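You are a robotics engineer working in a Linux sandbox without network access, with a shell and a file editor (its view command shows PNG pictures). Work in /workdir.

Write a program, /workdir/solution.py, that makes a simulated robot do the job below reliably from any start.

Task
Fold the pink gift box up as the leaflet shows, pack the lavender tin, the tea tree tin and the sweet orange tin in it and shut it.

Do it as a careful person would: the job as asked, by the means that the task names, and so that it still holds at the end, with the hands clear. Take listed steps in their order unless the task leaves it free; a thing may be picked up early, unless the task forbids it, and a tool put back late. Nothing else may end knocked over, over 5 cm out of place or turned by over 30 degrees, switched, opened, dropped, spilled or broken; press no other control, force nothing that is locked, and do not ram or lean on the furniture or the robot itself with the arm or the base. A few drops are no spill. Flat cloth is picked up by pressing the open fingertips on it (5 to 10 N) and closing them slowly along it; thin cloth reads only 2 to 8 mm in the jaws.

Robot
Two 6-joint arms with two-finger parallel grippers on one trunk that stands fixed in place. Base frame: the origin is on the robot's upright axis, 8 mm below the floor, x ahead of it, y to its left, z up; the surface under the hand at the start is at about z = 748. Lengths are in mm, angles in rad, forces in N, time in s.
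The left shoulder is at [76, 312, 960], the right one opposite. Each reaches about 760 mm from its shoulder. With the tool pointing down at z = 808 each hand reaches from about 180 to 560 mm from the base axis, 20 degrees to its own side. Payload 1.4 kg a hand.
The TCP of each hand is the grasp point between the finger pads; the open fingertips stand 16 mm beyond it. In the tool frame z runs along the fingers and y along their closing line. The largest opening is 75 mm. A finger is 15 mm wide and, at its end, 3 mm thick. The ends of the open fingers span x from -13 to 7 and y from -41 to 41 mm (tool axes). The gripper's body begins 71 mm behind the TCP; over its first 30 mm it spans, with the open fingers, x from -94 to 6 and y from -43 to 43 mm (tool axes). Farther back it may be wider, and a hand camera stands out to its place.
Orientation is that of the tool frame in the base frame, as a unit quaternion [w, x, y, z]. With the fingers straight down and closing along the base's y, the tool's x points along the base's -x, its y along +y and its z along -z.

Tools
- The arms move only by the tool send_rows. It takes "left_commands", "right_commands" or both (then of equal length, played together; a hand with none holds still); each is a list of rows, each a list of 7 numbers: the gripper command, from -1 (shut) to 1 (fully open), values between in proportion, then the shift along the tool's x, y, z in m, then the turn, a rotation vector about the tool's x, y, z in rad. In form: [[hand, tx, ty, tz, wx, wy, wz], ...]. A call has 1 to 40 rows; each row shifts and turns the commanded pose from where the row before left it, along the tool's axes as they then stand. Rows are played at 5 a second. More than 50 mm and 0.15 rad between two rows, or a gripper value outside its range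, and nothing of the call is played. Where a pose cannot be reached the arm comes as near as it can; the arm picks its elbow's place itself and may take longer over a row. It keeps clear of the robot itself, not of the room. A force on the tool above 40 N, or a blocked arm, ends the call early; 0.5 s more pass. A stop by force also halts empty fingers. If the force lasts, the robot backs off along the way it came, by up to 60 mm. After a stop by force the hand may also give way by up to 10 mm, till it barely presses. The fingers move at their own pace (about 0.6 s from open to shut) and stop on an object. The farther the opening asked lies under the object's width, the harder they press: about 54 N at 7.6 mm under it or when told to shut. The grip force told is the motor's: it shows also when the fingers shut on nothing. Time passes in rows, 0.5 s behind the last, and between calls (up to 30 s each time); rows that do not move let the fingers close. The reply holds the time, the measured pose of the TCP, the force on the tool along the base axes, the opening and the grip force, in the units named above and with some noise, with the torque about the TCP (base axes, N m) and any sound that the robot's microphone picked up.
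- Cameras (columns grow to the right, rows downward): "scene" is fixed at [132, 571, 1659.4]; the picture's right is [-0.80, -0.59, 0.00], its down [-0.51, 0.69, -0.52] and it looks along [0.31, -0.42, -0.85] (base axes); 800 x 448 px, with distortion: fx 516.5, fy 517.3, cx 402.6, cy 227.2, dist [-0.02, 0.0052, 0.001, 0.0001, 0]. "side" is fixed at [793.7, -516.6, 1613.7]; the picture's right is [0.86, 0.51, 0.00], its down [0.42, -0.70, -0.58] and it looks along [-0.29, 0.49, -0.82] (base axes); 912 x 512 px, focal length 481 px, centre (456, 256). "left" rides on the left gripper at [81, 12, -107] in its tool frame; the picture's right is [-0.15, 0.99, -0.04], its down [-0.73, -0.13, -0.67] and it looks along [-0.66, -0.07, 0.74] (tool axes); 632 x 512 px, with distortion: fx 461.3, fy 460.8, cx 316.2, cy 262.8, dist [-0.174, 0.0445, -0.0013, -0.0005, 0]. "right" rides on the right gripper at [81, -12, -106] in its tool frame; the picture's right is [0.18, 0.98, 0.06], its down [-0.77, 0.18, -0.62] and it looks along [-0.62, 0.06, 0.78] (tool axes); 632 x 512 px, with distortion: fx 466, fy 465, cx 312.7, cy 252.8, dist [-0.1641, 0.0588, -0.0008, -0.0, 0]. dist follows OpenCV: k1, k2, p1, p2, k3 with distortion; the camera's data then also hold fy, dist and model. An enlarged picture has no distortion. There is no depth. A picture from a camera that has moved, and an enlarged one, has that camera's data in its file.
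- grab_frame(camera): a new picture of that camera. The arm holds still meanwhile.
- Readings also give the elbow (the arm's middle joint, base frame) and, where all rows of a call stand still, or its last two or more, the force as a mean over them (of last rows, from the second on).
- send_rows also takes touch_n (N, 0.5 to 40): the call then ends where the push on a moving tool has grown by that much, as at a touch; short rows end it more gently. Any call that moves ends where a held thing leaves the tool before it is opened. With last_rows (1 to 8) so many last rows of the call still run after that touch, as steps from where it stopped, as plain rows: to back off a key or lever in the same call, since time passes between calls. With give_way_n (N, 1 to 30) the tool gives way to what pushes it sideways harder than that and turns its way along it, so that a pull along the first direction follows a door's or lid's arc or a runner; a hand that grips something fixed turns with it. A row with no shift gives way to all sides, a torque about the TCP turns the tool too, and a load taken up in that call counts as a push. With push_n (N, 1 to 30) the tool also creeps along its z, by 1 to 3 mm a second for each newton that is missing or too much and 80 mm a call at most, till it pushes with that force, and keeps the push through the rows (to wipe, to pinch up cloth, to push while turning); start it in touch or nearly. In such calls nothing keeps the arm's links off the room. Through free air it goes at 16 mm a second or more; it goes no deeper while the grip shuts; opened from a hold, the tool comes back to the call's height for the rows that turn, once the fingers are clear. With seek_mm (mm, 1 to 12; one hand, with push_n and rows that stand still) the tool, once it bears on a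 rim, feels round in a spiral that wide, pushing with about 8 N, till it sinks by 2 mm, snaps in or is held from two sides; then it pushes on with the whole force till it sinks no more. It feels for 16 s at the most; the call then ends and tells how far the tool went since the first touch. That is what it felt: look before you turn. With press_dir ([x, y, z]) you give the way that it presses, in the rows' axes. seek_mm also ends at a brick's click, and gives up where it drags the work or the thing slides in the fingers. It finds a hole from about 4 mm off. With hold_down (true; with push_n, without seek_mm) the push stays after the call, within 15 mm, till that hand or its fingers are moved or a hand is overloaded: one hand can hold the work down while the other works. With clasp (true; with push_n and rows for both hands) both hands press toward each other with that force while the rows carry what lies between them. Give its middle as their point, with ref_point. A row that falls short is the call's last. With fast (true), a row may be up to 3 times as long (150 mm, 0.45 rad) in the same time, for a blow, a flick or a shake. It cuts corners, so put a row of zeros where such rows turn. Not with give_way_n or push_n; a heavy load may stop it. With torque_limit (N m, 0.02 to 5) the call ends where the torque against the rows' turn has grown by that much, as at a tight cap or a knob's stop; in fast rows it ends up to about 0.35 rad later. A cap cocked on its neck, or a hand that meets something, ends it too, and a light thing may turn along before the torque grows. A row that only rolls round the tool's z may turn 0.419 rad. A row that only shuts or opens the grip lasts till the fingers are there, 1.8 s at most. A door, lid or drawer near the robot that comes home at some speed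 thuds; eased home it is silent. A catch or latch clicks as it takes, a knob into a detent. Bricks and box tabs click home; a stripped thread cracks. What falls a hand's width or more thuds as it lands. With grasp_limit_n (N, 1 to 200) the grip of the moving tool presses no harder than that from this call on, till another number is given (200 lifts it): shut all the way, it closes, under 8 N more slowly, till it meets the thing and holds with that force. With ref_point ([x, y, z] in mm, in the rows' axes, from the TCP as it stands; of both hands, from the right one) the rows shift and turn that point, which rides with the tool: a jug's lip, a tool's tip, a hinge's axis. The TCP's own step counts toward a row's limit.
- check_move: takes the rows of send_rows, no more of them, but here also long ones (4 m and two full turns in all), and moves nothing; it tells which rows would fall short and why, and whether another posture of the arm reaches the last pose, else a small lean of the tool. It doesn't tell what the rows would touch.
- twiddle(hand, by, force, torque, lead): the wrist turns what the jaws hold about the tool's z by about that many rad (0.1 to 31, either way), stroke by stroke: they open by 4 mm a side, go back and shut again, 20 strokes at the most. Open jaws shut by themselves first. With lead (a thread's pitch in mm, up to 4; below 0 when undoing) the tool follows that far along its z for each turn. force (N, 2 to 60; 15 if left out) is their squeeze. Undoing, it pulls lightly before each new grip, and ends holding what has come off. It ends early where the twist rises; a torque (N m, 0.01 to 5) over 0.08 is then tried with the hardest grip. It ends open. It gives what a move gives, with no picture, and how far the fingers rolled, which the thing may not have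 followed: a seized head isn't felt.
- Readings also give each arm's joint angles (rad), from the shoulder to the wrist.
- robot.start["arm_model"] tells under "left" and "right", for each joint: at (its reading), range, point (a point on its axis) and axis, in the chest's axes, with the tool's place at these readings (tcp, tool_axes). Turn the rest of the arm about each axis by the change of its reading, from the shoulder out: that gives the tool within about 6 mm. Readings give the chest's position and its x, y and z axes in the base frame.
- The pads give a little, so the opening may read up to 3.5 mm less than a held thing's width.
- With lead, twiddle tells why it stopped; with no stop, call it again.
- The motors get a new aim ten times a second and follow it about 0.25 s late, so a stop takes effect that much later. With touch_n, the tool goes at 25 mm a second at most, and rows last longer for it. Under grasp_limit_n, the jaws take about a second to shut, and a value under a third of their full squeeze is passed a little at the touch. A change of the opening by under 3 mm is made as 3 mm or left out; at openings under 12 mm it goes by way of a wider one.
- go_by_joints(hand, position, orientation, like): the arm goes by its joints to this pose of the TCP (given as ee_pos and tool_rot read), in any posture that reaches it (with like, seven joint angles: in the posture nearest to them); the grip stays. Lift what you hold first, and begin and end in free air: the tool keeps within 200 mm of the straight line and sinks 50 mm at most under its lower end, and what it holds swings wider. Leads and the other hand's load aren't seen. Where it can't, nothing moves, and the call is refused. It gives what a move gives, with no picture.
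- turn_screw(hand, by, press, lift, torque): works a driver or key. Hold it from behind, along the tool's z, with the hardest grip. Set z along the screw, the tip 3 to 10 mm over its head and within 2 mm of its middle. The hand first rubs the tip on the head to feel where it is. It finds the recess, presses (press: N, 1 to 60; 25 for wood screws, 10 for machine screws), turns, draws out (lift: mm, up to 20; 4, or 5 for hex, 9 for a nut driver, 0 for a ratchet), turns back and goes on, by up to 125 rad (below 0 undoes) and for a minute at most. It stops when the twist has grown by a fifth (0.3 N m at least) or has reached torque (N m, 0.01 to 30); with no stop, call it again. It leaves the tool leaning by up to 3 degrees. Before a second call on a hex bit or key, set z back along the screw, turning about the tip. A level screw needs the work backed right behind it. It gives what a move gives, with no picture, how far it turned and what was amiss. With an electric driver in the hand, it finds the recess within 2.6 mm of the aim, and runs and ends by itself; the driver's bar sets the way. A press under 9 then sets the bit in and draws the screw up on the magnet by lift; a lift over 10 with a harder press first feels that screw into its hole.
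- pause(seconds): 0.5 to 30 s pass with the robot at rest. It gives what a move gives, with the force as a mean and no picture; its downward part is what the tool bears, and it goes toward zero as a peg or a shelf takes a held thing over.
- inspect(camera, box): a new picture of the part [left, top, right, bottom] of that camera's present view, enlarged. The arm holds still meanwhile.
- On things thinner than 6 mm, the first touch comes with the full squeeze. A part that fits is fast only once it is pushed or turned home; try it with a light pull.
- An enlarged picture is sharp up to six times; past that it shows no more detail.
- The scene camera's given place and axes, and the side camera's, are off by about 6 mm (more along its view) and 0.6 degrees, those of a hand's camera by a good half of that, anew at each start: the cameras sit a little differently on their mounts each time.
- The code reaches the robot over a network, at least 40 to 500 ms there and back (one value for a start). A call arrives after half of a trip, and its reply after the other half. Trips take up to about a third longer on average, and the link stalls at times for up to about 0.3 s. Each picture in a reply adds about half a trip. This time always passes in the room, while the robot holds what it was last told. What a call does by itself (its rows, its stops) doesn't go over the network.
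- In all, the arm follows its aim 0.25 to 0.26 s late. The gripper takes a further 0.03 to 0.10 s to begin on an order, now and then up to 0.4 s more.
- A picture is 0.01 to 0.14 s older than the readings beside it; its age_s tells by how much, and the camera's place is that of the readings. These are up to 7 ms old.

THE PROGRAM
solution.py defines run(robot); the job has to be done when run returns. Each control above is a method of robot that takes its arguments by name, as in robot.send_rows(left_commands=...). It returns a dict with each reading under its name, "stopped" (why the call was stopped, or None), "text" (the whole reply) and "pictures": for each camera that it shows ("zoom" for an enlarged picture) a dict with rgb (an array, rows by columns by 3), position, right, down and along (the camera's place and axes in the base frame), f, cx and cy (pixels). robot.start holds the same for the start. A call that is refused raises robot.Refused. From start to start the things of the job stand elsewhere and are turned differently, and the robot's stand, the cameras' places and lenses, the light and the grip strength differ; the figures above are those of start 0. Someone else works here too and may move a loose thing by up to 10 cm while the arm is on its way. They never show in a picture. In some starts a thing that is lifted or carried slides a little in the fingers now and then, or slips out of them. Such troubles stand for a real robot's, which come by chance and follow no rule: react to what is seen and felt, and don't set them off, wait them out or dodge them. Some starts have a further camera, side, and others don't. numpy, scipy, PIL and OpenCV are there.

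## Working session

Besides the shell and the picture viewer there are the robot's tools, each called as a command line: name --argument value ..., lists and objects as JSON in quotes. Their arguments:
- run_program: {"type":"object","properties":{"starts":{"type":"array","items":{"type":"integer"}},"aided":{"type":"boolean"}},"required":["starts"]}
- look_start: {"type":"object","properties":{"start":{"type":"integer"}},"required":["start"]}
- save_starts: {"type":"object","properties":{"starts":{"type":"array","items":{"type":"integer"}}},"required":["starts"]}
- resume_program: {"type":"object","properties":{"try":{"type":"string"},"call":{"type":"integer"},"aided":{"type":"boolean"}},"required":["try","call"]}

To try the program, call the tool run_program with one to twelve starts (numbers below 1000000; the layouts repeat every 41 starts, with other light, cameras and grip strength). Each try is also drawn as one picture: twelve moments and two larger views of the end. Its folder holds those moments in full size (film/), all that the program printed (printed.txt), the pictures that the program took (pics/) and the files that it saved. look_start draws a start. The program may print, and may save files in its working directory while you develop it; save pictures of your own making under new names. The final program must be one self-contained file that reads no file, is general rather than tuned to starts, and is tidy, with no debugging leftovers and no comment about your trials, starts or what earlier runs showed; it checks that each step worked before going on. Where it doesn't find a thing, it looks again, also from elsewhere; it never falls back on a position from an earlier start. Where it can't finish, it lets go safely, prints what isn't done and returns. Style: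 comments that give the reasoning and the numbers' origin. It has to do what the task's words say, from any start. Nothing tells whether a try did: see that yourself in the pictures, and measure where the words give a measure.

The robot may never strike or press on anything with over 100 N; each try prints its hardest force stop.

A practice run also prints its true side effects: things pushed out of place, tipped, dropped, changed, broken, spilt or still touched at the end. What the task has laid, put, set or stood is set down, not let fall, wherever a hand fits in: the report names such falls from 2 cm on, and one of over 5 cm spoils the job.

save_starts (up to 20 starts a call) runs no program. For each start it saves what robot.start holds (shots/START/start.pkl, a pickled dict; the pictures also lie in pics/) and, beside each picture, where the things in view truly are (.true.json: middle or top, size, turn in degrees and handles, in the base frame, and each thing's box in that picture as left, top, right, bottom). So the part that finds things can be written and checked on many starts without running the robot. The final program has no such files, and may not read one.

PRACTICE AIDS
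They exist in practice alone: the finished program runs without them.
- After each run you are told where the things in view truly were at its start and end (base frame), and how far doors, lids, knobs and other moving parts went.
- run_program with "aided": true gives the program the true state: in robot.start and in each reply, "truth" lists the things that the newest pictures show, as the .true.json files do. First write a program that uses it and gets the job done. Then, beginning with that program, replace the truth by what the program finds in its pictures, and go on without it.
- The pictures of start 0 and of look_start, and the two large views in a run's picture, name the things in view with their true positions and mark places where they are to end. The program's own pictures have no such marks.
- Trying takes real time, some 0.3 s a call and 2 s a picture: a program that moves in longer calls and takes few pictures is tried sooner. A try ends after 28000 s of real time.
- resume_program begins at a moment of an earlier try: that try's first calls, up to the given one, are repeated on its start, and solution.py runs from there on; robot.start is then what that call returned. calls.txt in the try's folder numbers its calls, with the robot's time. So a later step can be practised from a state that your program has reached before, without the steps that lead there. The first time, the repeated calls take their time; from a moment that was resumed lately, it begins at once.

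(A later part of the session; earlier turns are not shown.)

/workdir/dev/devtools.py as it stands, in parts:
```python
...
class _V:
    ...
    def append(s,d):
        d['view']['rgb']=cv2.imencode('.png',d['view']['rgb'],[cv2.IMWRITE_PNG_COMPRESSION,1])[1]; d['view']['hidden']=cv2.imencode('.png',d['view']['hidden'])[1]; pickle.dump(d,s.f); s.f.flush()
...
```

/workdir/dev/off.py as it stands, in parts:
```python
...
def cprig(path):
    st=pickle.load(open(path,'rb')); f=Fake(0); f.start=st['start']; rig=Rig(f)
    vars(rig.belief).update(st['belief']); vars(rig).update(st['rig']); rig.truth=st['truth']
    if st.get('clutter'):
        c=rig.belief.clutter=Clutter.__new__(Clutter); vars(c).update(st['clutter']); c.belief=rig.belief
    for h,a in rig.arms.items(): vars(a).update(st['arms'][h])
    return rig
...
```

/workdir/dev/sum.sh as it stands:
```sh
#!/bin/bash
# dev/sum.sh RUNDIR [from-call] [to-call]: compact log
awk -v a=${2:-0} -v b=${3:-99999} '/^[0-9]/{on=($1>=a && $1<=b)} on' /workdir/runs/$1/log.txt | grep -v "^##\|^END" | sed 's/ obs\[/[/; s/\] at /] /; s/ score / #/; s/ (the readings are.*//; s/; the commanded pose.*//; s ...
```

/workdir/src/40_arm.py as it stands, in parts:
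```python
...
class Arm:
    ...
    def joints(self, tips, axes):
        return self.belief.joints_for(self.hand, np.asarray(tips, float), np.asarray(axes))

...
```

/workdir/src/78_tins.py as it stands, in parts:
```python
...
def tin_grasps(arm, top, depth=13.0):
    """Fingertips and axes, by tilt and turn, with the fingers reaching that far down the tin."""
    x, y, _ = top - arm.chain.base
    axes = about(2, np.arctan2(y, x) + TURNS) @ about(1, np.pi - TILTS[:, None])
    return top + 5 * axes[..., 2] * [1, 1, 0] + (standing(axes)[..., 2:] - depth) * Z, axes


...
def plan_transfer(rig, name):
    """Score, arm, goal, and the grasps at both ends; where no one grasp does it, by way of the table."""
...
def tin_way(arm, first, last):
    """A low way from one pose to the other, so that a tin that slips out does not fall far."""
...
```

```bash
cd /workdir; cat dev/devtools.py | head -120
```

```text
# ---- dev only ----
import pickle, time, traceback, sys
from PIL import Image
np.set_printoptions(precision=1,suppress=True,linewidth=220)
_out=open('log.txt','w'); _det=open('detail.txt','w')
def D(*a): print(*a,file=_det,flush=True)
def P(*a): print(*a,file=_out,flush=True); D(*a)
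class _V:
    f=open('views.pkl','wb')
    def append(s,d):
        d['view']['rgb']=cv2.imencode('.png',d['view']['rgb'],[cv2.IMWRITE_PNG_COMPRESSION,1])[1]; d['view']['hidden']=cv2.imencode('.png',d['view']['hidden'])[1]; pickle.dump(d,s.f); s.f.flush()
TRUTH={}; VIEWS=_V(); MOVES=[]; QUIET={'swing_to','rise','park'}
SHORT={'right side':'side+','left side':'side-','right front ear':'front ear+','left front ear':'front ear-','right back ear':'back ear+','left back ear':'back ear-','front wall':'front','wall top':'top','inner wall':'inner','back wall':'back','lid':'lid','lid flap':'flap','right lid wing':'wing+','left lid wing':'wing-'}
class Spy:
    def __init__(s,robot):
        s._r=robot; s.start=robot.start; s.Refused=robot.Refused; s.n=0; s.t=0; s.fresh=set(); s.note(robot.start)
    def note(s,r):
        if 'truth' in r: s.fresh=set()
        for t in r.get('truth',[]):
            k=SHORT.get(t['name'][14:],t['name']); TRUTH[k]=t; s.fresh.add(k)
        s.t=r.get('time_s',s.t); s.last=r
    def __getattr__(s,k):
        def f(**kw):
            s.n+=1
            try: r=getattr(s._r,k)(**kw)
            except s.Refused as e: P('   REFUSED',s.n,k,str(e)[:200]); raise
            s.note(r)
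            if k in('send_rows','go_by_joints','pause'):
                ex=[l for l in r['text'].split('\n') if not l.startswith(('left_','right_','chest','time','right joints','left joints','stops so far'))]
                if ex: P('   !!',s.n,' | '.join(ex)[:160])
            return r
        return f
def true_box(fresh=None):
    b=TRUTH['pink gift box']; c=np.array(b['centre'],float); yaw=rad(b['yaw'])
    ks=[k for k in CREASES if k in TRUTH and (fresh is None or k in fresh) and k in('side+','side-','front','back','lid','flap','inner','top')]
    if len(ks)>2 and not b.get('tilt'):
        ps=panel_poses(tangles()); A=np.array([np.zeros(3)]+[ps[k][0]@PANELS[k].pivot+ps[k][1] for k in ks])@[1,1j,0]; B=np.array([c]+[TRUTH[k]['pivot'] for k in ks])@[1,1j,0]
        y=np.angle(np.sum((B-B.mean())*np.conj(A-A.mean()))); yaw+=np.clip(wrap(y-yaw),-.009,.009); m=B.mean()-A.mean()*np.exp(1j*yaw); c[:2]+=np.clip([m.real-c[0],m.imag-c[1]],-.5,.5)
    return np.r_[c,yaw]
def tangles(): return {k:rad(TRUTH[k]['now']) for k in CREASES if k in TRUTH}
def short(k): return k.replace('front ear','fe').replace('back ear','be').replace('side','s').replace('wing','w')
_last={}
def tstate(rig,full=False):
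    if 'pink gift box' not in TRUTH: return ''
    b=TRUTH['pink gift box']
    now={'box':f"{[int(v) for v in b['centre']]},{b['yaw']%360:.0f},t{b.get('tilt')}",**{short(k):f"{TRUTH[k]['now']+0:.0f}".replace('-0','0') for k in CREASES if k in TRUTH}}
    out=' '.join(f'{k}={v}' for k,v in now.items() if (v!='0' if full else _last.get(k,'0')!=v)); _last.update(now); return out
def inbox(rig,p):
    o,R=rig.belief.box_pose(); return (p-o)@R
def S(rig,name): D(f'{rig.robot.n} {rig.robot.t:.0f}s ==',name,tstate(rig,True))
def fmt(v): return ','.join(f'{a:.0f}' if abs(a)>9.9 else f'{a:.1f}' for a in v)
_play=Rig.play; PEAK={}
def play(rig,moves,*args,**kw):
    f=sys._getframe(1)
    while f.f_code.co_name in('move','shove','travel'): f=f.f_back
    try: _play(rig,moves,*args,**kw)
    finally:
        MOVES.extend((rig.robot.n,f.f_code.co_name,a.hand,a.goal,a.q,a.heading,a.force,a.command) for a in moves)
        a=list(moves)[0]; ts=tstate(rig); B=rig.belief.box_pose()[1]
        for k,v in tangles().items(): PEAK[k]=max(PEAK.get(k,-9),v)
        if ts or f.f_code.co_name not in QUIET: D(rig.robot.n,f.f_code.co_name.replace('experiment',''),a.hand[0],fmt(inbox(rig,a.pose()[0])),'err',fmt((a.pose()[0]-a.pose(a.goal)[0])@B),'F',fmt(a.force@B),f'|{np.linalg.norm(a.felt):.0f}|',*(['open',a.opening,a.squeeze] if 1<a.opening<74 else []),ts)
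Rig.play=play
_view=Rig.view; KEEP=True
def view(rig,camera,box=None):
    v=_view(rig,camera,box); d=dict(vars(v)); d.pop('belief'); d.pop('smooth'); d.pop('pink')
    if KEEP: VIEWS.append(dict(view=d,n=rig.robot.n,who=sys._getframe(1).f_code.co_name,x=rig.belief.x.copy(),P=rig.belief.P.copy(),truth=dict(TRUTH),fresh=set(rig.robot.fresh),q={h:a.q for h,a in rig.arms.items()},opening={h:a.opening for h,a in rig.arms.items()},tbox=true_box(rig.robot.fresh) if 'pink gift box' in TRUTH else None))
    return v
Rig.view=view
_seen={}
def compare(rig,full=False):
    b=rig.belief; pl=b.place(); A={k:np.degrees(v) for k,v in b.angles().items()}
    out=f'at {pl[0]:.0f},{pl[1]:.0f},{np.degrees(pl[2])%360:.0f}'; T=None
    if 'pink gift box' in TRUTH:
        tb=true_box(rig.robot.fresh); e=b.x[b.at['box']]-tb; e[3]=np.degrees(wrap(e[3])); out+=' e('+','.join(f'{v:.0f}' for v in e).replace('-0','0')+')'; T={k:np.degrees(v) for k,v in tangles().items()}
    for k in CREASES:
        t=T.get(k,0) if T else A[k]; old=_seen.get(k,(0,0))
        if full and abs(t)>1 or abs(old[0]-A[k])>2.5 or abs(old[1]-t)>2.5:
            out+=f' {short(k)}={A[k]:.0f}'+(f'/{t:.0f}' if abs(t-A[k])>1.5 else '')+(f'^{np.degrees(PEAK[k]):.0f}' if k in PEAK and np.degrees(PEAK[k])>max(t,old[1])+8 else ''); _seen[k]=A[k],t
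    PEAK.clear(); return out
_observe=observe
def observe(rig):
    n=rig.robot.n
    try: _observe(rig)
    finally: P(f'  {rig.robot.n} {rig.robot.t:.0f}s obs[{rig.robot.n-n}]',compare(rig))
_perform=perform
def perform(plan):
    loc=plan.gi_frame.f_locals; rig=loc['rig']; name=plan.__name__; args=[(fmt(np.r_[v[:2],np.degrees(v[2])]) if k=='goal' else f'{np.degrees(v):.0f}' if k=='angle' else short(str(v))) for k,v in loc.items() if k!='rig']
    def spy():
        sc=next(plan); loc=plan.gi_frame.f_locals; P(rig.robot.n,name.upper(),*args,f'score {sc:.0f}'); yield sc
        next(plan,None)
    _perform(spy())
_glance=glance
def glance(rig,arm):
    p=inbox(rig,arm.pose()[0]); _glance(rig,arm); D(rig.robot.n,'glance',arm.hand[0],fmt(inbox(rig,arm.pose()[0])-p))
def checkpoint(rig,name):
    r=rig.robot; rig.take(r.pause(seconds=.5)); b=rig.belief
    state=dict(belief={k:v for k,v in vars(b).items() if k not in('chains','clutter')},clutter=b.clutter and {k:v for k,v in vars(b.clutter).items() if k!='belief'},arms={h:{k:v for k,v in vars(a).items() if k not in('belief','chain')} for h,a in rig.arms.items()},start=START,truth=TRUTH,n=r.n,rig={k:v for k,v in vars(rig).items() if k not in('robot','belief','arms','left','right')})
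    pickle.dump(state,open(f'cp_{name}.pkl','wb')); D('CHECKPOINT',name,r.n); open('cps.txt','a').write(f'{name} {r.n}\n')
def restore(rig,st):
    vars(rig.belief).update(st['belief']); vars(rig).update(st['rig'])
    if not hasattr(rig,'clicked'): rig.clicked=False
    if st.get('clutter'):
        c=rig.belief.clutter=Clutter.__new__(Clutter); vars(c).update(st['clutter']); c.belief=rig.belief
    for h,a in rig.arms.items(): vars(a).update(st['arms'][h])
_attempt=attempt; CPS=True
def attempt(rig,step,*details):
    if CPS: checkpoint(rig,f'{rig.robot.n+1}')
    _attempt(rig,step,*details)
def snap(rig,name,cam='side',at=(0,0,20),w=170):
    v=View(rig.belief,cam,PICS[cam]); o,R=rig.belief.box_pose(); c=o+R@np.array(at,float); u=v.pixels(c); w=w*v.focal[0]/np.linalg.norm(c-v.position)
    r=rig.robot.inspect(camera=cam,box=[int(u[0]-w),int(u[1]-w*.56),int(u[0]+w),int(u[1]+w*.56)])
    Image.fromarray(r['pictures']['zoom']['rgb']).save(f's{rig.robot.n:04d}_{name}.png')
def tinerr(rig):
    return ' '.join(f"{k[:3]} {fmt(v)}"+(f" e({fmt(v-np.array(TRUTH[k].get('top',TRUTH[k].get('centre'))))})" if k in TRUTH else '') for k,v in rig.belief.tins.items())
RESUME=None; FIRST=0; LAST=99
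def experiment(rig):
    for name,stage in STAGES[FIRST:LAST]:
        t=time.time(); stage(rig); P(f'## {rig.robot.n} {rig.robot.t:.0f}s {stage.__name__} done ({time.time()-t:.0f}s real)',*([compare(rig),tinerr(rig)] if stage in(survey,pack_tins) else []))
```

```bash
cd /workdir && python3 - <<'E'
import re
for r in (7,46,59,8,10,11,15,16):
    st={}; out=[]
    for l in open(f'runs/095_start{r}/detail.txt'):
        if 'obs[' in l: continue
        for k,v in re.findall(r' (s\+|s-|fe\+|fe-|be\+|be-|top|inner|front)=(-?\d+)',l): st[k]=v
        if 'ROLL_FRONT' in l: out.append(l.split()[0]+' '+' '.join(f'{k}={v}' for k,v in sorted(st.items())))
    print(r,*out[:3],sep='\n  ')
E
sed -n 120,150p dev/devtools.py
```

```text
7
  483 be+=87 be-=83 fe+=87 fe-=84 front=0 inner=27 s+=87 s-=85 top=3
  536 be+=87 be-=83 fe+=87 fe-=86 front=52 inner=70 s+=88 s-=88 top=34
  608 be+=87 be-=83 fe+=87 fe-=86 front=52 inner=71 s+=88 s-=88 top=34
46
  460 be+=86 be-=86 fe+=88 fe-=73 front=0 inner=18 s+=88 s-=87 top=1
  513 be+=86 be-=86 fe+=88 fe-=88 front=52 inner=64 s+=90 s-=90 top=51
  586 be+=86 be-=86 fe+=90 fe-=90 front=89 inner=88 s+=90 s-=90 top=91
59
  601 be+=87 be-=87 fe+=87 fe-=88 front=0 inner=10 s+=87 s-=86 top=6
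  654 be+=87 be-=87 fe+=87 fe-=88 front=52 inner=62 s+=88 s-=86 top=52
  705 be+=87 be-=87 fe+=87 fe-=88 front=52 inner=62 s+=88 s-=86 top=54
8
  580 be+=88 be-=83 fe+=88 fe-=87 front=0 inner=25 s+=87 s-=85 top=3
10
  517 be+=87 be-=-40 fe+=87 fe-=87 front=0 inner=24 s+=87 s-=86 top=4
11
  548 be+=86 be-=86 fe+=87 fe-=81 front=0 inner=14 s+=88 s-=87 top=6
  601 be+=86 be-=86 fe+=87 fe-=88 front=52 inner=43 s+=89 s-=90 top=54
  652 be+=86 be-=86 fe+=87 fe-=88 front=52 inner=52 s+=89 s-=90 top=54
15
  476 be+=88 be-=87 fe+=87 fe-=83 front=0 inner=28 s+=87 s-=87 top=4
16
  528 be+=89 be-=87 fe+=87 fe-=88 front=0 inner=23 s+=87 s-=86 top=5
        t=time.time(); stage(rig); P(f'## {rig.robot.n} {rig.robot.t:.0f}s {stage.__name__} done ({time.time()-t:.0f}s real)',*([compare(rig),tinerr(rig)] if stage in(survey,pack_tins) else []))
    for arm in rig.arms.values(): park(rig,arm)
def run(robot):
    global PICS,START
    spy=Spy(robot)
    if RESUME:
        st=pickle.load(open(RESUME,'rb')); spy.start=st['start']; TRUTH.update({**st['truth'],**TRUTH}); spy.n=st['n']
    START=spy.start; PICS=START['pictures']; rig=Rig(spy)
    if RESUME: restore(rig,st); compare(rig)
    try: experiment(rig)
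    except Exception as e:
        P('EXC',repr(e)[:300],[f'{f.name}:{f.lineno}' for f in traceback.extract_tb(e.__traceback__)][2:]); D(traceback.format_exc())
    P('END',rig.robot.n,compare(rig,True)); pickle.dump(START,open('start.pkl','wb')); pickle.dump(MOVES,open('moves.pkl','wb'))
SPLIT=0
_follow=follow
def follow(rig,way,**kw):
    if not SPLIT: return _follow(rig,way,**kw)
    for i in range(0,len(way.tips),SPLIT): _follow(rig,way[i:i+SPLIT],**kw)
_follow_both=follow_both
def follow_both(rig,*ways):
    if not SPLIT: return _follow_both(rig,*ways)
    for i in range(0,len(ways[0].tips),SPLIT):
        _follow_both(rig,*[w[i:i+SPLIT] for w in ways]); B=rig.belief.box_pose()[1]
        for w in ways[1:]: a=w.arm; D('    ',a.hand[0],fmt(inbox(rig,a.pose()[0])),'err',fmt((a.pose()[0]-a.pose(a.goal)[0])@B),'F',fmt(a.force@B))
```

```bash
cd /workdir && cat src/75_carry.py src/78_tins.py
```

```text
def carry_way(hand, goal):
    """The way of a hand that holds a standing wall by its top and slides the box to (x, y, yaw)."""
    belief = hand.arm.belief
    angle, origin = belief.angles()[hand.name], belief.box_pose()[0]
    middle = (INNER_Y - TOP_Y) / 2 if hand.name == "front" else 0.0
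    tip, axes = hand.pose(30 * np.exp(1j * angle) - middle, angle - np.pi / 2)
    shift, turn = np.r_[goal[:2] - origin[:2], 0], wrap(goal[2] - belief.x[belief.at["box"][3]])
    shares = np.linspace(0, 1, 5 + int((np.linalg.norm(shift) + 200 * abs(turn)) / 8))
    poses = [(origin + share * shift + about(2, share * turn) @ (tip - origin), about(2, share * turn) @ axes)
             for share in shares ** 2 * (3 - 2 * shares)]
    return Way(hand.arm, poses, np.zeros(3), 12 * (1 + axes[2, 2]), 30.0)


def handles(belief):
    """The walls that stand well enough to move the box by."""
    return (["front"] * int(front_stands(belief))
            + [name for name in ("side+", "side-") if belief.angles()[name] > rad(55)])


def carry(rig, goal):
    belief = rig.belief
    hands = [Straddle(*choice) for choice in itertools.product(
        rig.arms.values(), handles(belief), (-20, 20), (1, -1), rad([-30, -15, 0, 15, 30]))]

    def score(hand):
        way, held = carry_way(hand, goal), carried("front") if hand.name == "front" else [hand.name]
        card = belief.card([name for name in NAMES if name not in held])
        return (worth(min(way.room()[0].min(), 2 * hand_gap(card, way.tips[0], way.axes[0], way.opening)))
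                - way.price + 2 * len(held))

    scores = [score(hand) for hand in hands]
    yield max(scores)
    hand = hands[np.argmax(scores)]
    arm, way = hand.arm, carry_way(hand, goal)
    park(rig, rig.other(arm))
    come_over(rig, arm, way.tips[0], way.axes[0], way.opening)
    glance(rig, arm)
    way = carry_way(hand, goal)
    sink(rig, arm, way.tips[0], way.axes[0])
    shut(rig, arm, 18)
    belief.doubt([hand.name], 2)
    if hand.name == "front" and not rig.clicked:
        belief.outcomes = [{}, SPRUNG]
    rig.move(arm, arm.joints(way.tips + 2 * Z, way.axes)[0])
    belief.put(goal)
    belief.nudged(6.0)
    rig.move(arm, [arm.goal], None, way.opening)
    rise(rig, arm)


def drag(rig, goal):
    """Slide the flat blank, without turning it, by a fingertip on its centre of mass."""
    belief = rig.belief
    shift = np.r_[(goal - belief.place())[:2], 0]
    spots = belief.on_panel("floor", [0, 45, SKIN]) + np.linspace(0, 1, 20)[:, None] * shift
    ways = [Way(arm, [(spot + standing(axes), axes) for spot in spots], 2 * unit(shift) - 6 * Z, 12 * (1 + axes[2, 2]))
            for arm in rig.arms.values() for axes in ORIENTATIONS[::5]]
    scores = [worth(way.room()[0].min()) - way.price for way in ways]
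    yield max(scores)
    way = ways[np.argmax(scores)]
    park(rig, rig.other(way.arm))
    hold(rig, way.arm, [0, 45, SKIN], way.axes[0], 6)
    rig.move(way.arm, way.arm.joints(way.tips, way.axes)[0], way.forces)
    belief.put(goal)
    belief.nudged(20.0)
    let_go(rig, way.arm)


# ---------------------------------------------------------------------------
# Where to work on the box. Each step is a generator: it plans, yields a score for the room
# that its plan has, and acts only when it is run on.
# ---------------------------------------------------------------------------

HOME = np.array([385, -135, rad(178)])      # here both arms reach most of the blank
GOOD = 14.0                                 # a score beyond this is not worth moving the box for


def apart(places, place):
    """A distance between places (x, y, yaw) of the box."""
    step = places - place
    return np.linalg.norm([step[..., 0], 0.5 * step[..., 1], 200 * wrap(step[..., 2])], axis=0)


def open_places(belief):
    """Places that the box can be slid to in a straight line, where it lies well on the table."""
    here, clutter, origin = belief.place(), belief.clutter, belief.box_pose()[0]
    yaws = here[2] + (wrap(HOME[2] + rad(np.arange(-32, 33, 4)) - here[2]) if handles(belief) else np.zeros(1))
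    places = np.array(list(itertools.product(range(335, 490, 10), range(-345, 130, 15), yaws)))

    def moved(points, places):
        return points @ about(2, -places[:, 2]) + np.c_[places[:, :2], np.full(len(places), origin[2])][:, None]

    def support(places):
        feet = grid((-90, 90), (-WALL_Y, WALL_Y if "back" in belief.folded() else 170))
        return (moved(feet, places) @ clutter.inward).min(1) - clutter.edge

    def gap(places):
        return clutter.gap(moved(belief.in_box(belief.card()[::3]), places)).min(1)

    places = places[support(places) > min(5, support(here[None])[0])]
    for share, least in ((1, 12), (0.7, 3), (0.4, 3)):
        places = places[gap(here + share * (places - here)) >= min(least, gap(here[None])[0] + 12 * share - 7)]
    return places


def best_place(rig, step):
    """Climb from the open place nearest home to one where the step has room; None: stay."""
    belief = rig.belief
    here, places, tried = belief.place(), open_places(belief), []

    def merit(place):
        before = belief.snapshot()
        belief.put(place)
        score = next(step())
        belief.restore(before)
        return min(score, GOOD) - apart(place, HOME) / 20

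    staying = merit(here) + (2.5 if handles(belief) else GOOD + apart(here, HOME) / 20)
    for _ in range(25):
        best, centre = max(tried, key=lambda entry: entry[0], default=(staying, HOME))
        places = places[GOOD - apart(places, HOME) / 20 > max(best, staying) + 0.5]
        if not len(places):
            break
        place = places[np.argmin(apart(places, centre) + 0.2 * apart(places, HOME))]
        tried.append((merit(place), place))
        places = places[apart(places, place) > np.clip(0.3 * (GOOD - tried[-1][0]), 14, 30)]
    best, centre = max(tried, key=lambda entry: entry[0], default=(staying, None))
    return centre if best > staying else None


def perform(plan):
    if next(plan) < -60:
        raise Failed("the hands have no room for that")
    next(plan, None)


def make_room(rig, step):
    """Move the box to where the step goes best, in stages if no one hand reaches all the way."""
    belief, goal = rig.belief, None if next(step()) > GOOD - 3 else best_place(rig, step)
    move = carry if handles(belief) else drag
    for _ in range(3):
        here = belief.place()
        if goal is None or apart(here, goal) < 12:
            return
        stages = [here + share * (goal - here) * [1, 1, move is carry] for share in (1, 0.7, 0.4)]
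        perform(move(rig, max(stages, key=lambda stage: min(next(move(rig, stage)), 3))))
        observe(rig)


# ---------------------------------------------------------------------------
# Packing the tins
# ---------------------------------------------------------------------------

# Ways to hold a tin level: the hand tilted forward by so much, and turned from its arm's direction.
TILTS, TURNS = rad([0, -12, 12, 22, 30, 37]), rad(np.arange(-105, 106, 15))
TIN_OPENING = 64.0


def tin_grasps(arm, top, depth=13.0):
    """Fingertips and axes, by tilt and turn, with the fingers reaching that far down the tin."""
    x, y, _ = top - arm.chain.base
    axes = about(2, np.arctan2(y, x) + TURNS) @ about(1, np.pi - TILTS[:, None])
    return top + 5 * axes[..., 2] * [1, 1, 0] + (standing(axes)[..., 2:] - depth) * Z, axes


def grasp_scores(arm, name, top):
    """How much room each way of holding the tin has, with its lid's middle there."""
    belief = arm.belief
    rim = TIN_RADIUS * about(2, np.arange(24) * np.pi / 12) @ X
    things = np.concatenate([belief.card()] + [other + rim for key, other in belief.tins.items() if key != name])
    things = things[things[:, 2] > belief.table() + 8]
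    tips, axes = tin_grasps(arm, top)
    gaps = [hand_gap(things, tips + up * Z, axes, TIN_OPENING) for up in (0, 50)]
    room = np.minimum(leeway(arm, tips, axes, opening=TIN_OPENING, tray=False)[0], 1.5 * np.minimum(*gaps))
    room = np.minimum(room, leeway(arm, tips + 72 * Z, axes, opening=TIN_OPENING)[0])
    camera = belief.clutter.gap(tips + axes @ (arm.mount[0] - TIP)) - 25
    return worth(np.minimum(room, camera)) - 12 * np.abs(TILTS)[:, None] - 5 * over_rim(belief, tips, axes)


def over_rim(belief, tips, axes):
    """Whether a fingertip would be near the tray's rim, or beyond it."""
    gaps = [belief.clutter.gap(tips + side * axes[..., 1] - 30 * Z) for side in (-34, 0, 34)]
    return (gaps[1] < 0) & (np.max(gaps, axis=0) > -18)


def packed(belief, name):
    """In the box, and out of the way of the lid's wings and flap."""
    x, y, _ = belief.in_box(belief.tins[name])
    return abs(x) < 64 and -18 < y < 28


def plan_transfer(rig, name):
    """Score, arm, goal, and the grasps at both ends; where no one grasp does it, by way of the table."""
    belief, arms = rig.belief, list(rig.arms.values())
    others = [top for key, top in belief.tins.items() if key != name]

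    def space(top):
        return min([np.linalg.norm((top - other)[:2]) for other in others], default=np.inf)

    def scores(top):
        return np.array([grasp_scores(arm, name, top) for arm in arms])

    def link(first, second, goal=None):
        both = np.minimum(first.max(2), second.max(2))
        arm, tilt = np.unravel_index(both.argmax(), both.shape)
        return both.max(), arms[arm], goal, (tilt, first[arm, tilt].argmax()), (tilt, second[arm, tilt].argmax())

    # In a row along the middle, both ends first; off it only where another tin is in the way.
    spots = np.array([[x, y, SKIN + TIN_HEIGHT] for y in (3, 18, -12) for x in (-57, 57, *range(-20, 21))])
    seats = belief.on_panel("floor", spots)
    seat = seats[np.argmax(np.minimum([space(top) for top in seats], 57) - 0.25 * np.abs(spots[:, 1] - 3))]
    start, end = scores(belief.tins[name]), scores(seat)
    plans = [link(start, end, seat)]
    if plans[0][0] < 0:
        card = belief.card()[:, :2]
        for top in grid(range(280, 480, 35), range(-150, 330, 40)) + (belief.table() + TIN_HEIGHT - SKIN) * Z:
            if (space(top) > 75 and belief.clutter.gap(top) > 45 and np.linalg.norm(card - top[:2], axis=1).min() > 65
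                    and top @ belief.clutter.inward > belief.clutter.edge + 55):
                halt = scores(top)
                score, *plan = link(start, halt, top)
                plans.append((min(score, link(halt, end)[0]) - 5, *plan))
    return max(plans, key=lambda plan: plan[0])


def tin_way(arm, first, last):
    """A low way from one pose to the other, so that a tin that slips out does not fall far."""
    (start, axes), (end, last_axes), belief = first, last, arm.belief
    azimuth, *_, roll = np.diff(arm.joints([start, end], [axes, last_axes])[0], axis=0)[0]
    turn = azimuth - roll + wrap(rotvec(last_axes @ axes.T)[2] - azimuth + roll)
    shares = np.linspace(0, 1, 20)
    tips, turned = start + shares[:, None] * (end - start), about(2, shares * turn) @ axes
    card = belief.card()
    distance = np.linalg.norm(tips[:, None, :2] - card[:, :2], axis=2)
    tips[:, 2] = np.maximum((card[:, 2] + np.interp(distance, [45, 250], [26, -180])).max(1), belief.table() + 48)
    return list(zip(tips, turned))


def pack_tin(rig, name, wary):
    """Take a tin to its seat; when wary, only if the hand's camera shows it from close by."""
    belief = rig.belief
    score, arm, goal, pick, put = plan_transfer(rig, name)
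    yield score
    park(rig, rig.other(arm))
    top = belief.tins[name]
    tip, axes = (part[pick] for part in tin_grasps(arm, top))
    depth = 9.5 if over_rim(belief, tip, axes) else 13.0
    come_over(rig, arm, tip, axes, TIN_OPENING)
    sink(rig, arm, tip + 35 * Z, axes)
    seen = find_tins(rig.view(arm.hand))
    belief.tins.update(seen)
    if wary and name not in seen or np.linalg.norm((belief.tins[name] - top)[:2]) > 15:
        raise Failed(f"the {name} is not where it was")
    tip = tin_grasps(arm, belief.tins[name], depth)[0][pick]
    rig.travel(arm, arm.line([(tip + 22 * Z, axes), (tip, axes)], 7))
    shut(rig, arm, 30)
    if not 44 < arm.opening < 54:
        raise Failed(f"the {name} is not between the fingers")
    rig.set_down.discard(name)
    end, last_axes = (part[put] for part in tin_grasps(arm, goal, depth))
    try:
        rig.move(arm, arm.line([(tip + 6 * Z, axes)] + tin_way(arm, (tip, axes), (end, last_axes)), 20), slips=0)
        rig.move(arm, arm.line([(end + 22 * Z, last_axes)], 12), slips=0)
        lag = 0.7 * (arm.pose(arm.goal)[0] - arm.pose()[0])
        rig.move(arm, arm.line([(end + lag - 2 * Z, last_axes)], 5))
    finally:
        belief.tins[name] = np.r_[arm.pose()[0][:2], goal[2]]
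    if arm.opening > 44 and arm.pose()[0][2] < end[2] + 8:
        rig.set_down.add(name)
    rig.move(arm, [arm.goal], None, 59.0)
    rig.travel(arm, arm.line([(end + lag + 25 * Z, last_axes)]))
    rise(rig, arm)


def locate_tin(rig, name):
    """Look for a tin where it was last, then all over the table."""
    belief, postures = rig.belief, []

    def nearby():
        for distance in (280, 380) if name in belief.tins else ():
            arm = min(rig.arms.values(), key=lambda arm: np.linalg.norm(arm.chain.base - belief.tins[name]))
            park(rig, rig.other(arm))
            yield look_at(rig, arm, belief.tins[name], distance, postures)
            postures.append(arm.goal)

    for view in itertools.chain(nearby(), sweep(rig)):
        seen = find_tins(view)
        belief.tins.update(seen)
        if name in seen:
            return
    raise Failed(f"the {name} is nowhere to be seen")
```

```bash
cd /workdir && dev/sum.sh 095_start10 800 1400 | grep -A0 -E "PACK|TROUBLE" | cut -c1-220; cat runs/095_start10/cps.txt | tail -12 | tr '\n' ';'; grep -n "def cprig" -A8 dev/off.py; dev/sum.sh 095_start17 | cut -c1-200
```

```text
906 PACK_TIN lavender tin True #13 TROUBLE the lavender tin is not where it was 16 [ 'pack_tin'] [6] 360,-73,177
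933 PACK_TIN lavender tin True #13 TROUBLE the left hand cannot reach along its way 19 [ 'pack_tin', 'line'] [6] 359,-73,177 front=88
966 PACK_TIN lavender tin True #13 TROUBLE the left hand cannot reach along its way 19 [ 'pack_tin', 'line'] [6] 359,-72,177
997 PACK_TIN lavender tin False #13 TROUBLE the left hand cannot reach along its way 19 [ 'pack_tin', 'line'] [6] 359,-73,177
1028 PACK_TIN lavender tin False #13  !! 1039 row 6 (left hand): the held thing left the tool TROUBLE row 6 (left hand): the held thing left the tool [6] 359,-72,177
1059 PACK_TIN lavender tin False #13 [8] 360,-73,177
1099 PACK_TIN tea tree tin True #15 [6] 359,-72,177
1137 PACK_TIN sweet orange tin True #13 [6] 360,-73,177
824 824;885 885;933 933;966 966;997 997;1028 1028;1059 1059;1099 1099;1137 1137;1181 1181;1239 1239;1264 1264;14:def cprig(path):
15-    st=pickle.load(open(path,'rb')); f=Fake(0); f.start=st['start']; rig=Rig(f)
16-    vars(rig.belief).update(st['belief']); vars(rig).update(st['rig']); rig.truth=st['truth']
17-    if st.get('clutter'):
18-        c=rig.belief.clutter=Clutter.__new__(Clutter); vars(c).update(st['clutter']); c.belief=rig.belief
19-    for h,a in rig.arms.items(): vars(a).update(st['arms'][h])
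20-    return rig
21-def loadviews(run,lo=0,hi=99999):
22-    p=f'/workdir/runs/{run}/'; start=pickle.load(open(p+'start.pkl','rb')); f=open(p+'views.pkl','rb'); vs=[]; out=[]

86 RAISE_PANEL s- 163 #18 [10] 314,-321,170 s-=2
119 RAISE_PANEL s- 163 #18 [10] 303,-320,171
152 RAISE_PANEL s- 163 #15 [4] 289,-321,172 s-=24^52
179 RAISE_PANEL s- 163 #12 [4] 288,-321,172 s-=82^124
204 CARRY 345,-330,170 #22 [4] 345,-331,170 s-=80
223 RAISE_PANEL s- 173 #17 [4] 341,-329,170 s-=92^146 fe-=-34 be-=-32
248 CARRY 365,-345,158 #17 [4] 362,-344,158
267 RAISE_PANEL s+ 163 #14 [4] 361,-344,159 s+=32^60
292 RAISE_PANEL s+ 163 #15 [4] 362,-344,159 s+=83^139
317 RAISE_PANEL s+ 173 #19 [4] 365,-344,159 s+=94^147 fe+=-44 be+=-42
342 FOLD_EAR fe+ #1 [6] 364,-343,159 s+=85 fe+=88
385 CARRY 335,-330,174 #18 [4] 336,-328,174
406 FOLD_EAR fe- #11 [6] 343,-324,176 s-=86 fe-=94/87
451 CARRY 365,-330,166 #19 [4] 363,-328,167 fe-=90/87
472 FOLD_EAR be+ #1 [6] 363,-329,167 fe-=87 be+=6
513 FOLD_EAR be+ #22 [6] 363,-329,167 be+=89
556 CARRY 335,-345,150 #23 [4] 338,-345,151
575 FOLD_EAR be- #14 [8] 338,-344,150 be-=89
620 RAISE_PANEL inner 50 #17 [4] 338,-343,151 inner=29/26^48
645 CARRY 375,-330,146 #22 [4] 373,-330,147
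666 ROLL_FRONT #-225 TROUBLE the hands have no room for that 10 ['attempt', 'perform', 'perform'] [4] 374,-330,146
677 ROLL_FRONT #-225 TROUBLE the hands have no room for that 10 ['attempt', 'perform', 'perform'] [4] 374,-330,146
688 ROLL_FRONT #-225 TROUBLE the hands have no room for that 10 ['attempt', 'perform', 'perform'] [4] 374,-329,146
699 ROLL_FRONT #-225 TROUBLE the hands have no room for that 10 ['attempt', 'perform', 'perform'] [4] 374,-329,146
710 ROLL_FRONT #-225 TROUBLE the hands have no room for that 10 ['attempt', 'perform', 'perform'] [4] 375,-329,146
721 ROLL_FRONT #-225 TROUBLE the hands have no room for that 10 ['attempt', 'perform', 'perform'] [4] 373,-330,146
732 ROLL_FRONT #-225 TROUBLE the hands have no room for that 10 ['attempt', 'perform', 'perform'] [4] 374,-329,147 EXC Failed("the front's tabs do not click home") ['fold_front:2439']
```

```bash
cd /workdir/dev && cat > t_e.py <<'E'
from off import *
rig=cprig('/workdir/runs/095_start10/cp_966.pkl'); b=rig.belief; name='lavender tin'
score,arm,goal,pick,put=plan_transfer(rig,name); print(score,arm.hand,goal,pick,put,b.tins[name])
first=[p[pick] for p in tin_grasps(arm,b.tins[name])]; last=[p[put] for p in tin_grasps(arm,goal)]
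t,a=zip(*tin_way(arm,first,last)); q,room=arm.joints(t,a)
np.set_printoptions(precision=2,suppress=True)
print(np.c_[q,room,np.array(t)][::2]); print(arm.chain.low,arm.chain.high)
E
python3 t_e.py
```

```text
13.362859681449455 left [416.1  -78.82 748.11] (np.int64(1), np.int64(12)) (np.int64(1), np.int64(0)) [511.18 190.13 756.51]
[[ -0.09   1.13   0.88   1.28   0.19  -1.15   0.25 510.68 189.22 776.31]
 [ -0.18   1.39   0.36   1.6    0.16  -0.85  -0.08 500.82 161.06 776.31]
 [ -0.28   1.45   0.26   1.68   0.11  -0.56  -0.18 490.96 132.9  776.31]
 [ -0.39   1.45   0.26   1.7    0.06  -0.28  -0.18 481.1  104.73 776.31]
 [ -0.5    1.45   0.26   1.71   0.    -0.    -0.18 471.24  76.57 776.31]
 [ -0.61   1.43   0.26   1.72  -0.05   0.28  -0.18 461.38  48.41 785.46]
 [ -0.71   1.39   0.26   1.73  -0.11   0.56  -0.19 451.52  20.24 804.21]
 [ -0.8    1.38   0.26   1.69  -0.15   0.86  -0.18 441.66  -7.92 804.21]
 [ -0.88   1.38   0.26   1.64  -0.19   1.17  -0.18 431.81 -36.08 804.21]
 [ -0.94   1.2    0.61   1.4   -0.2    1.51   0.14 421.95 -64.24 804.21]]
[-3.02 -1.54  0.44 -1.54 -1.54 -2.06] [2.58 2.06 3.05 1.54 1.54 2.06]
```

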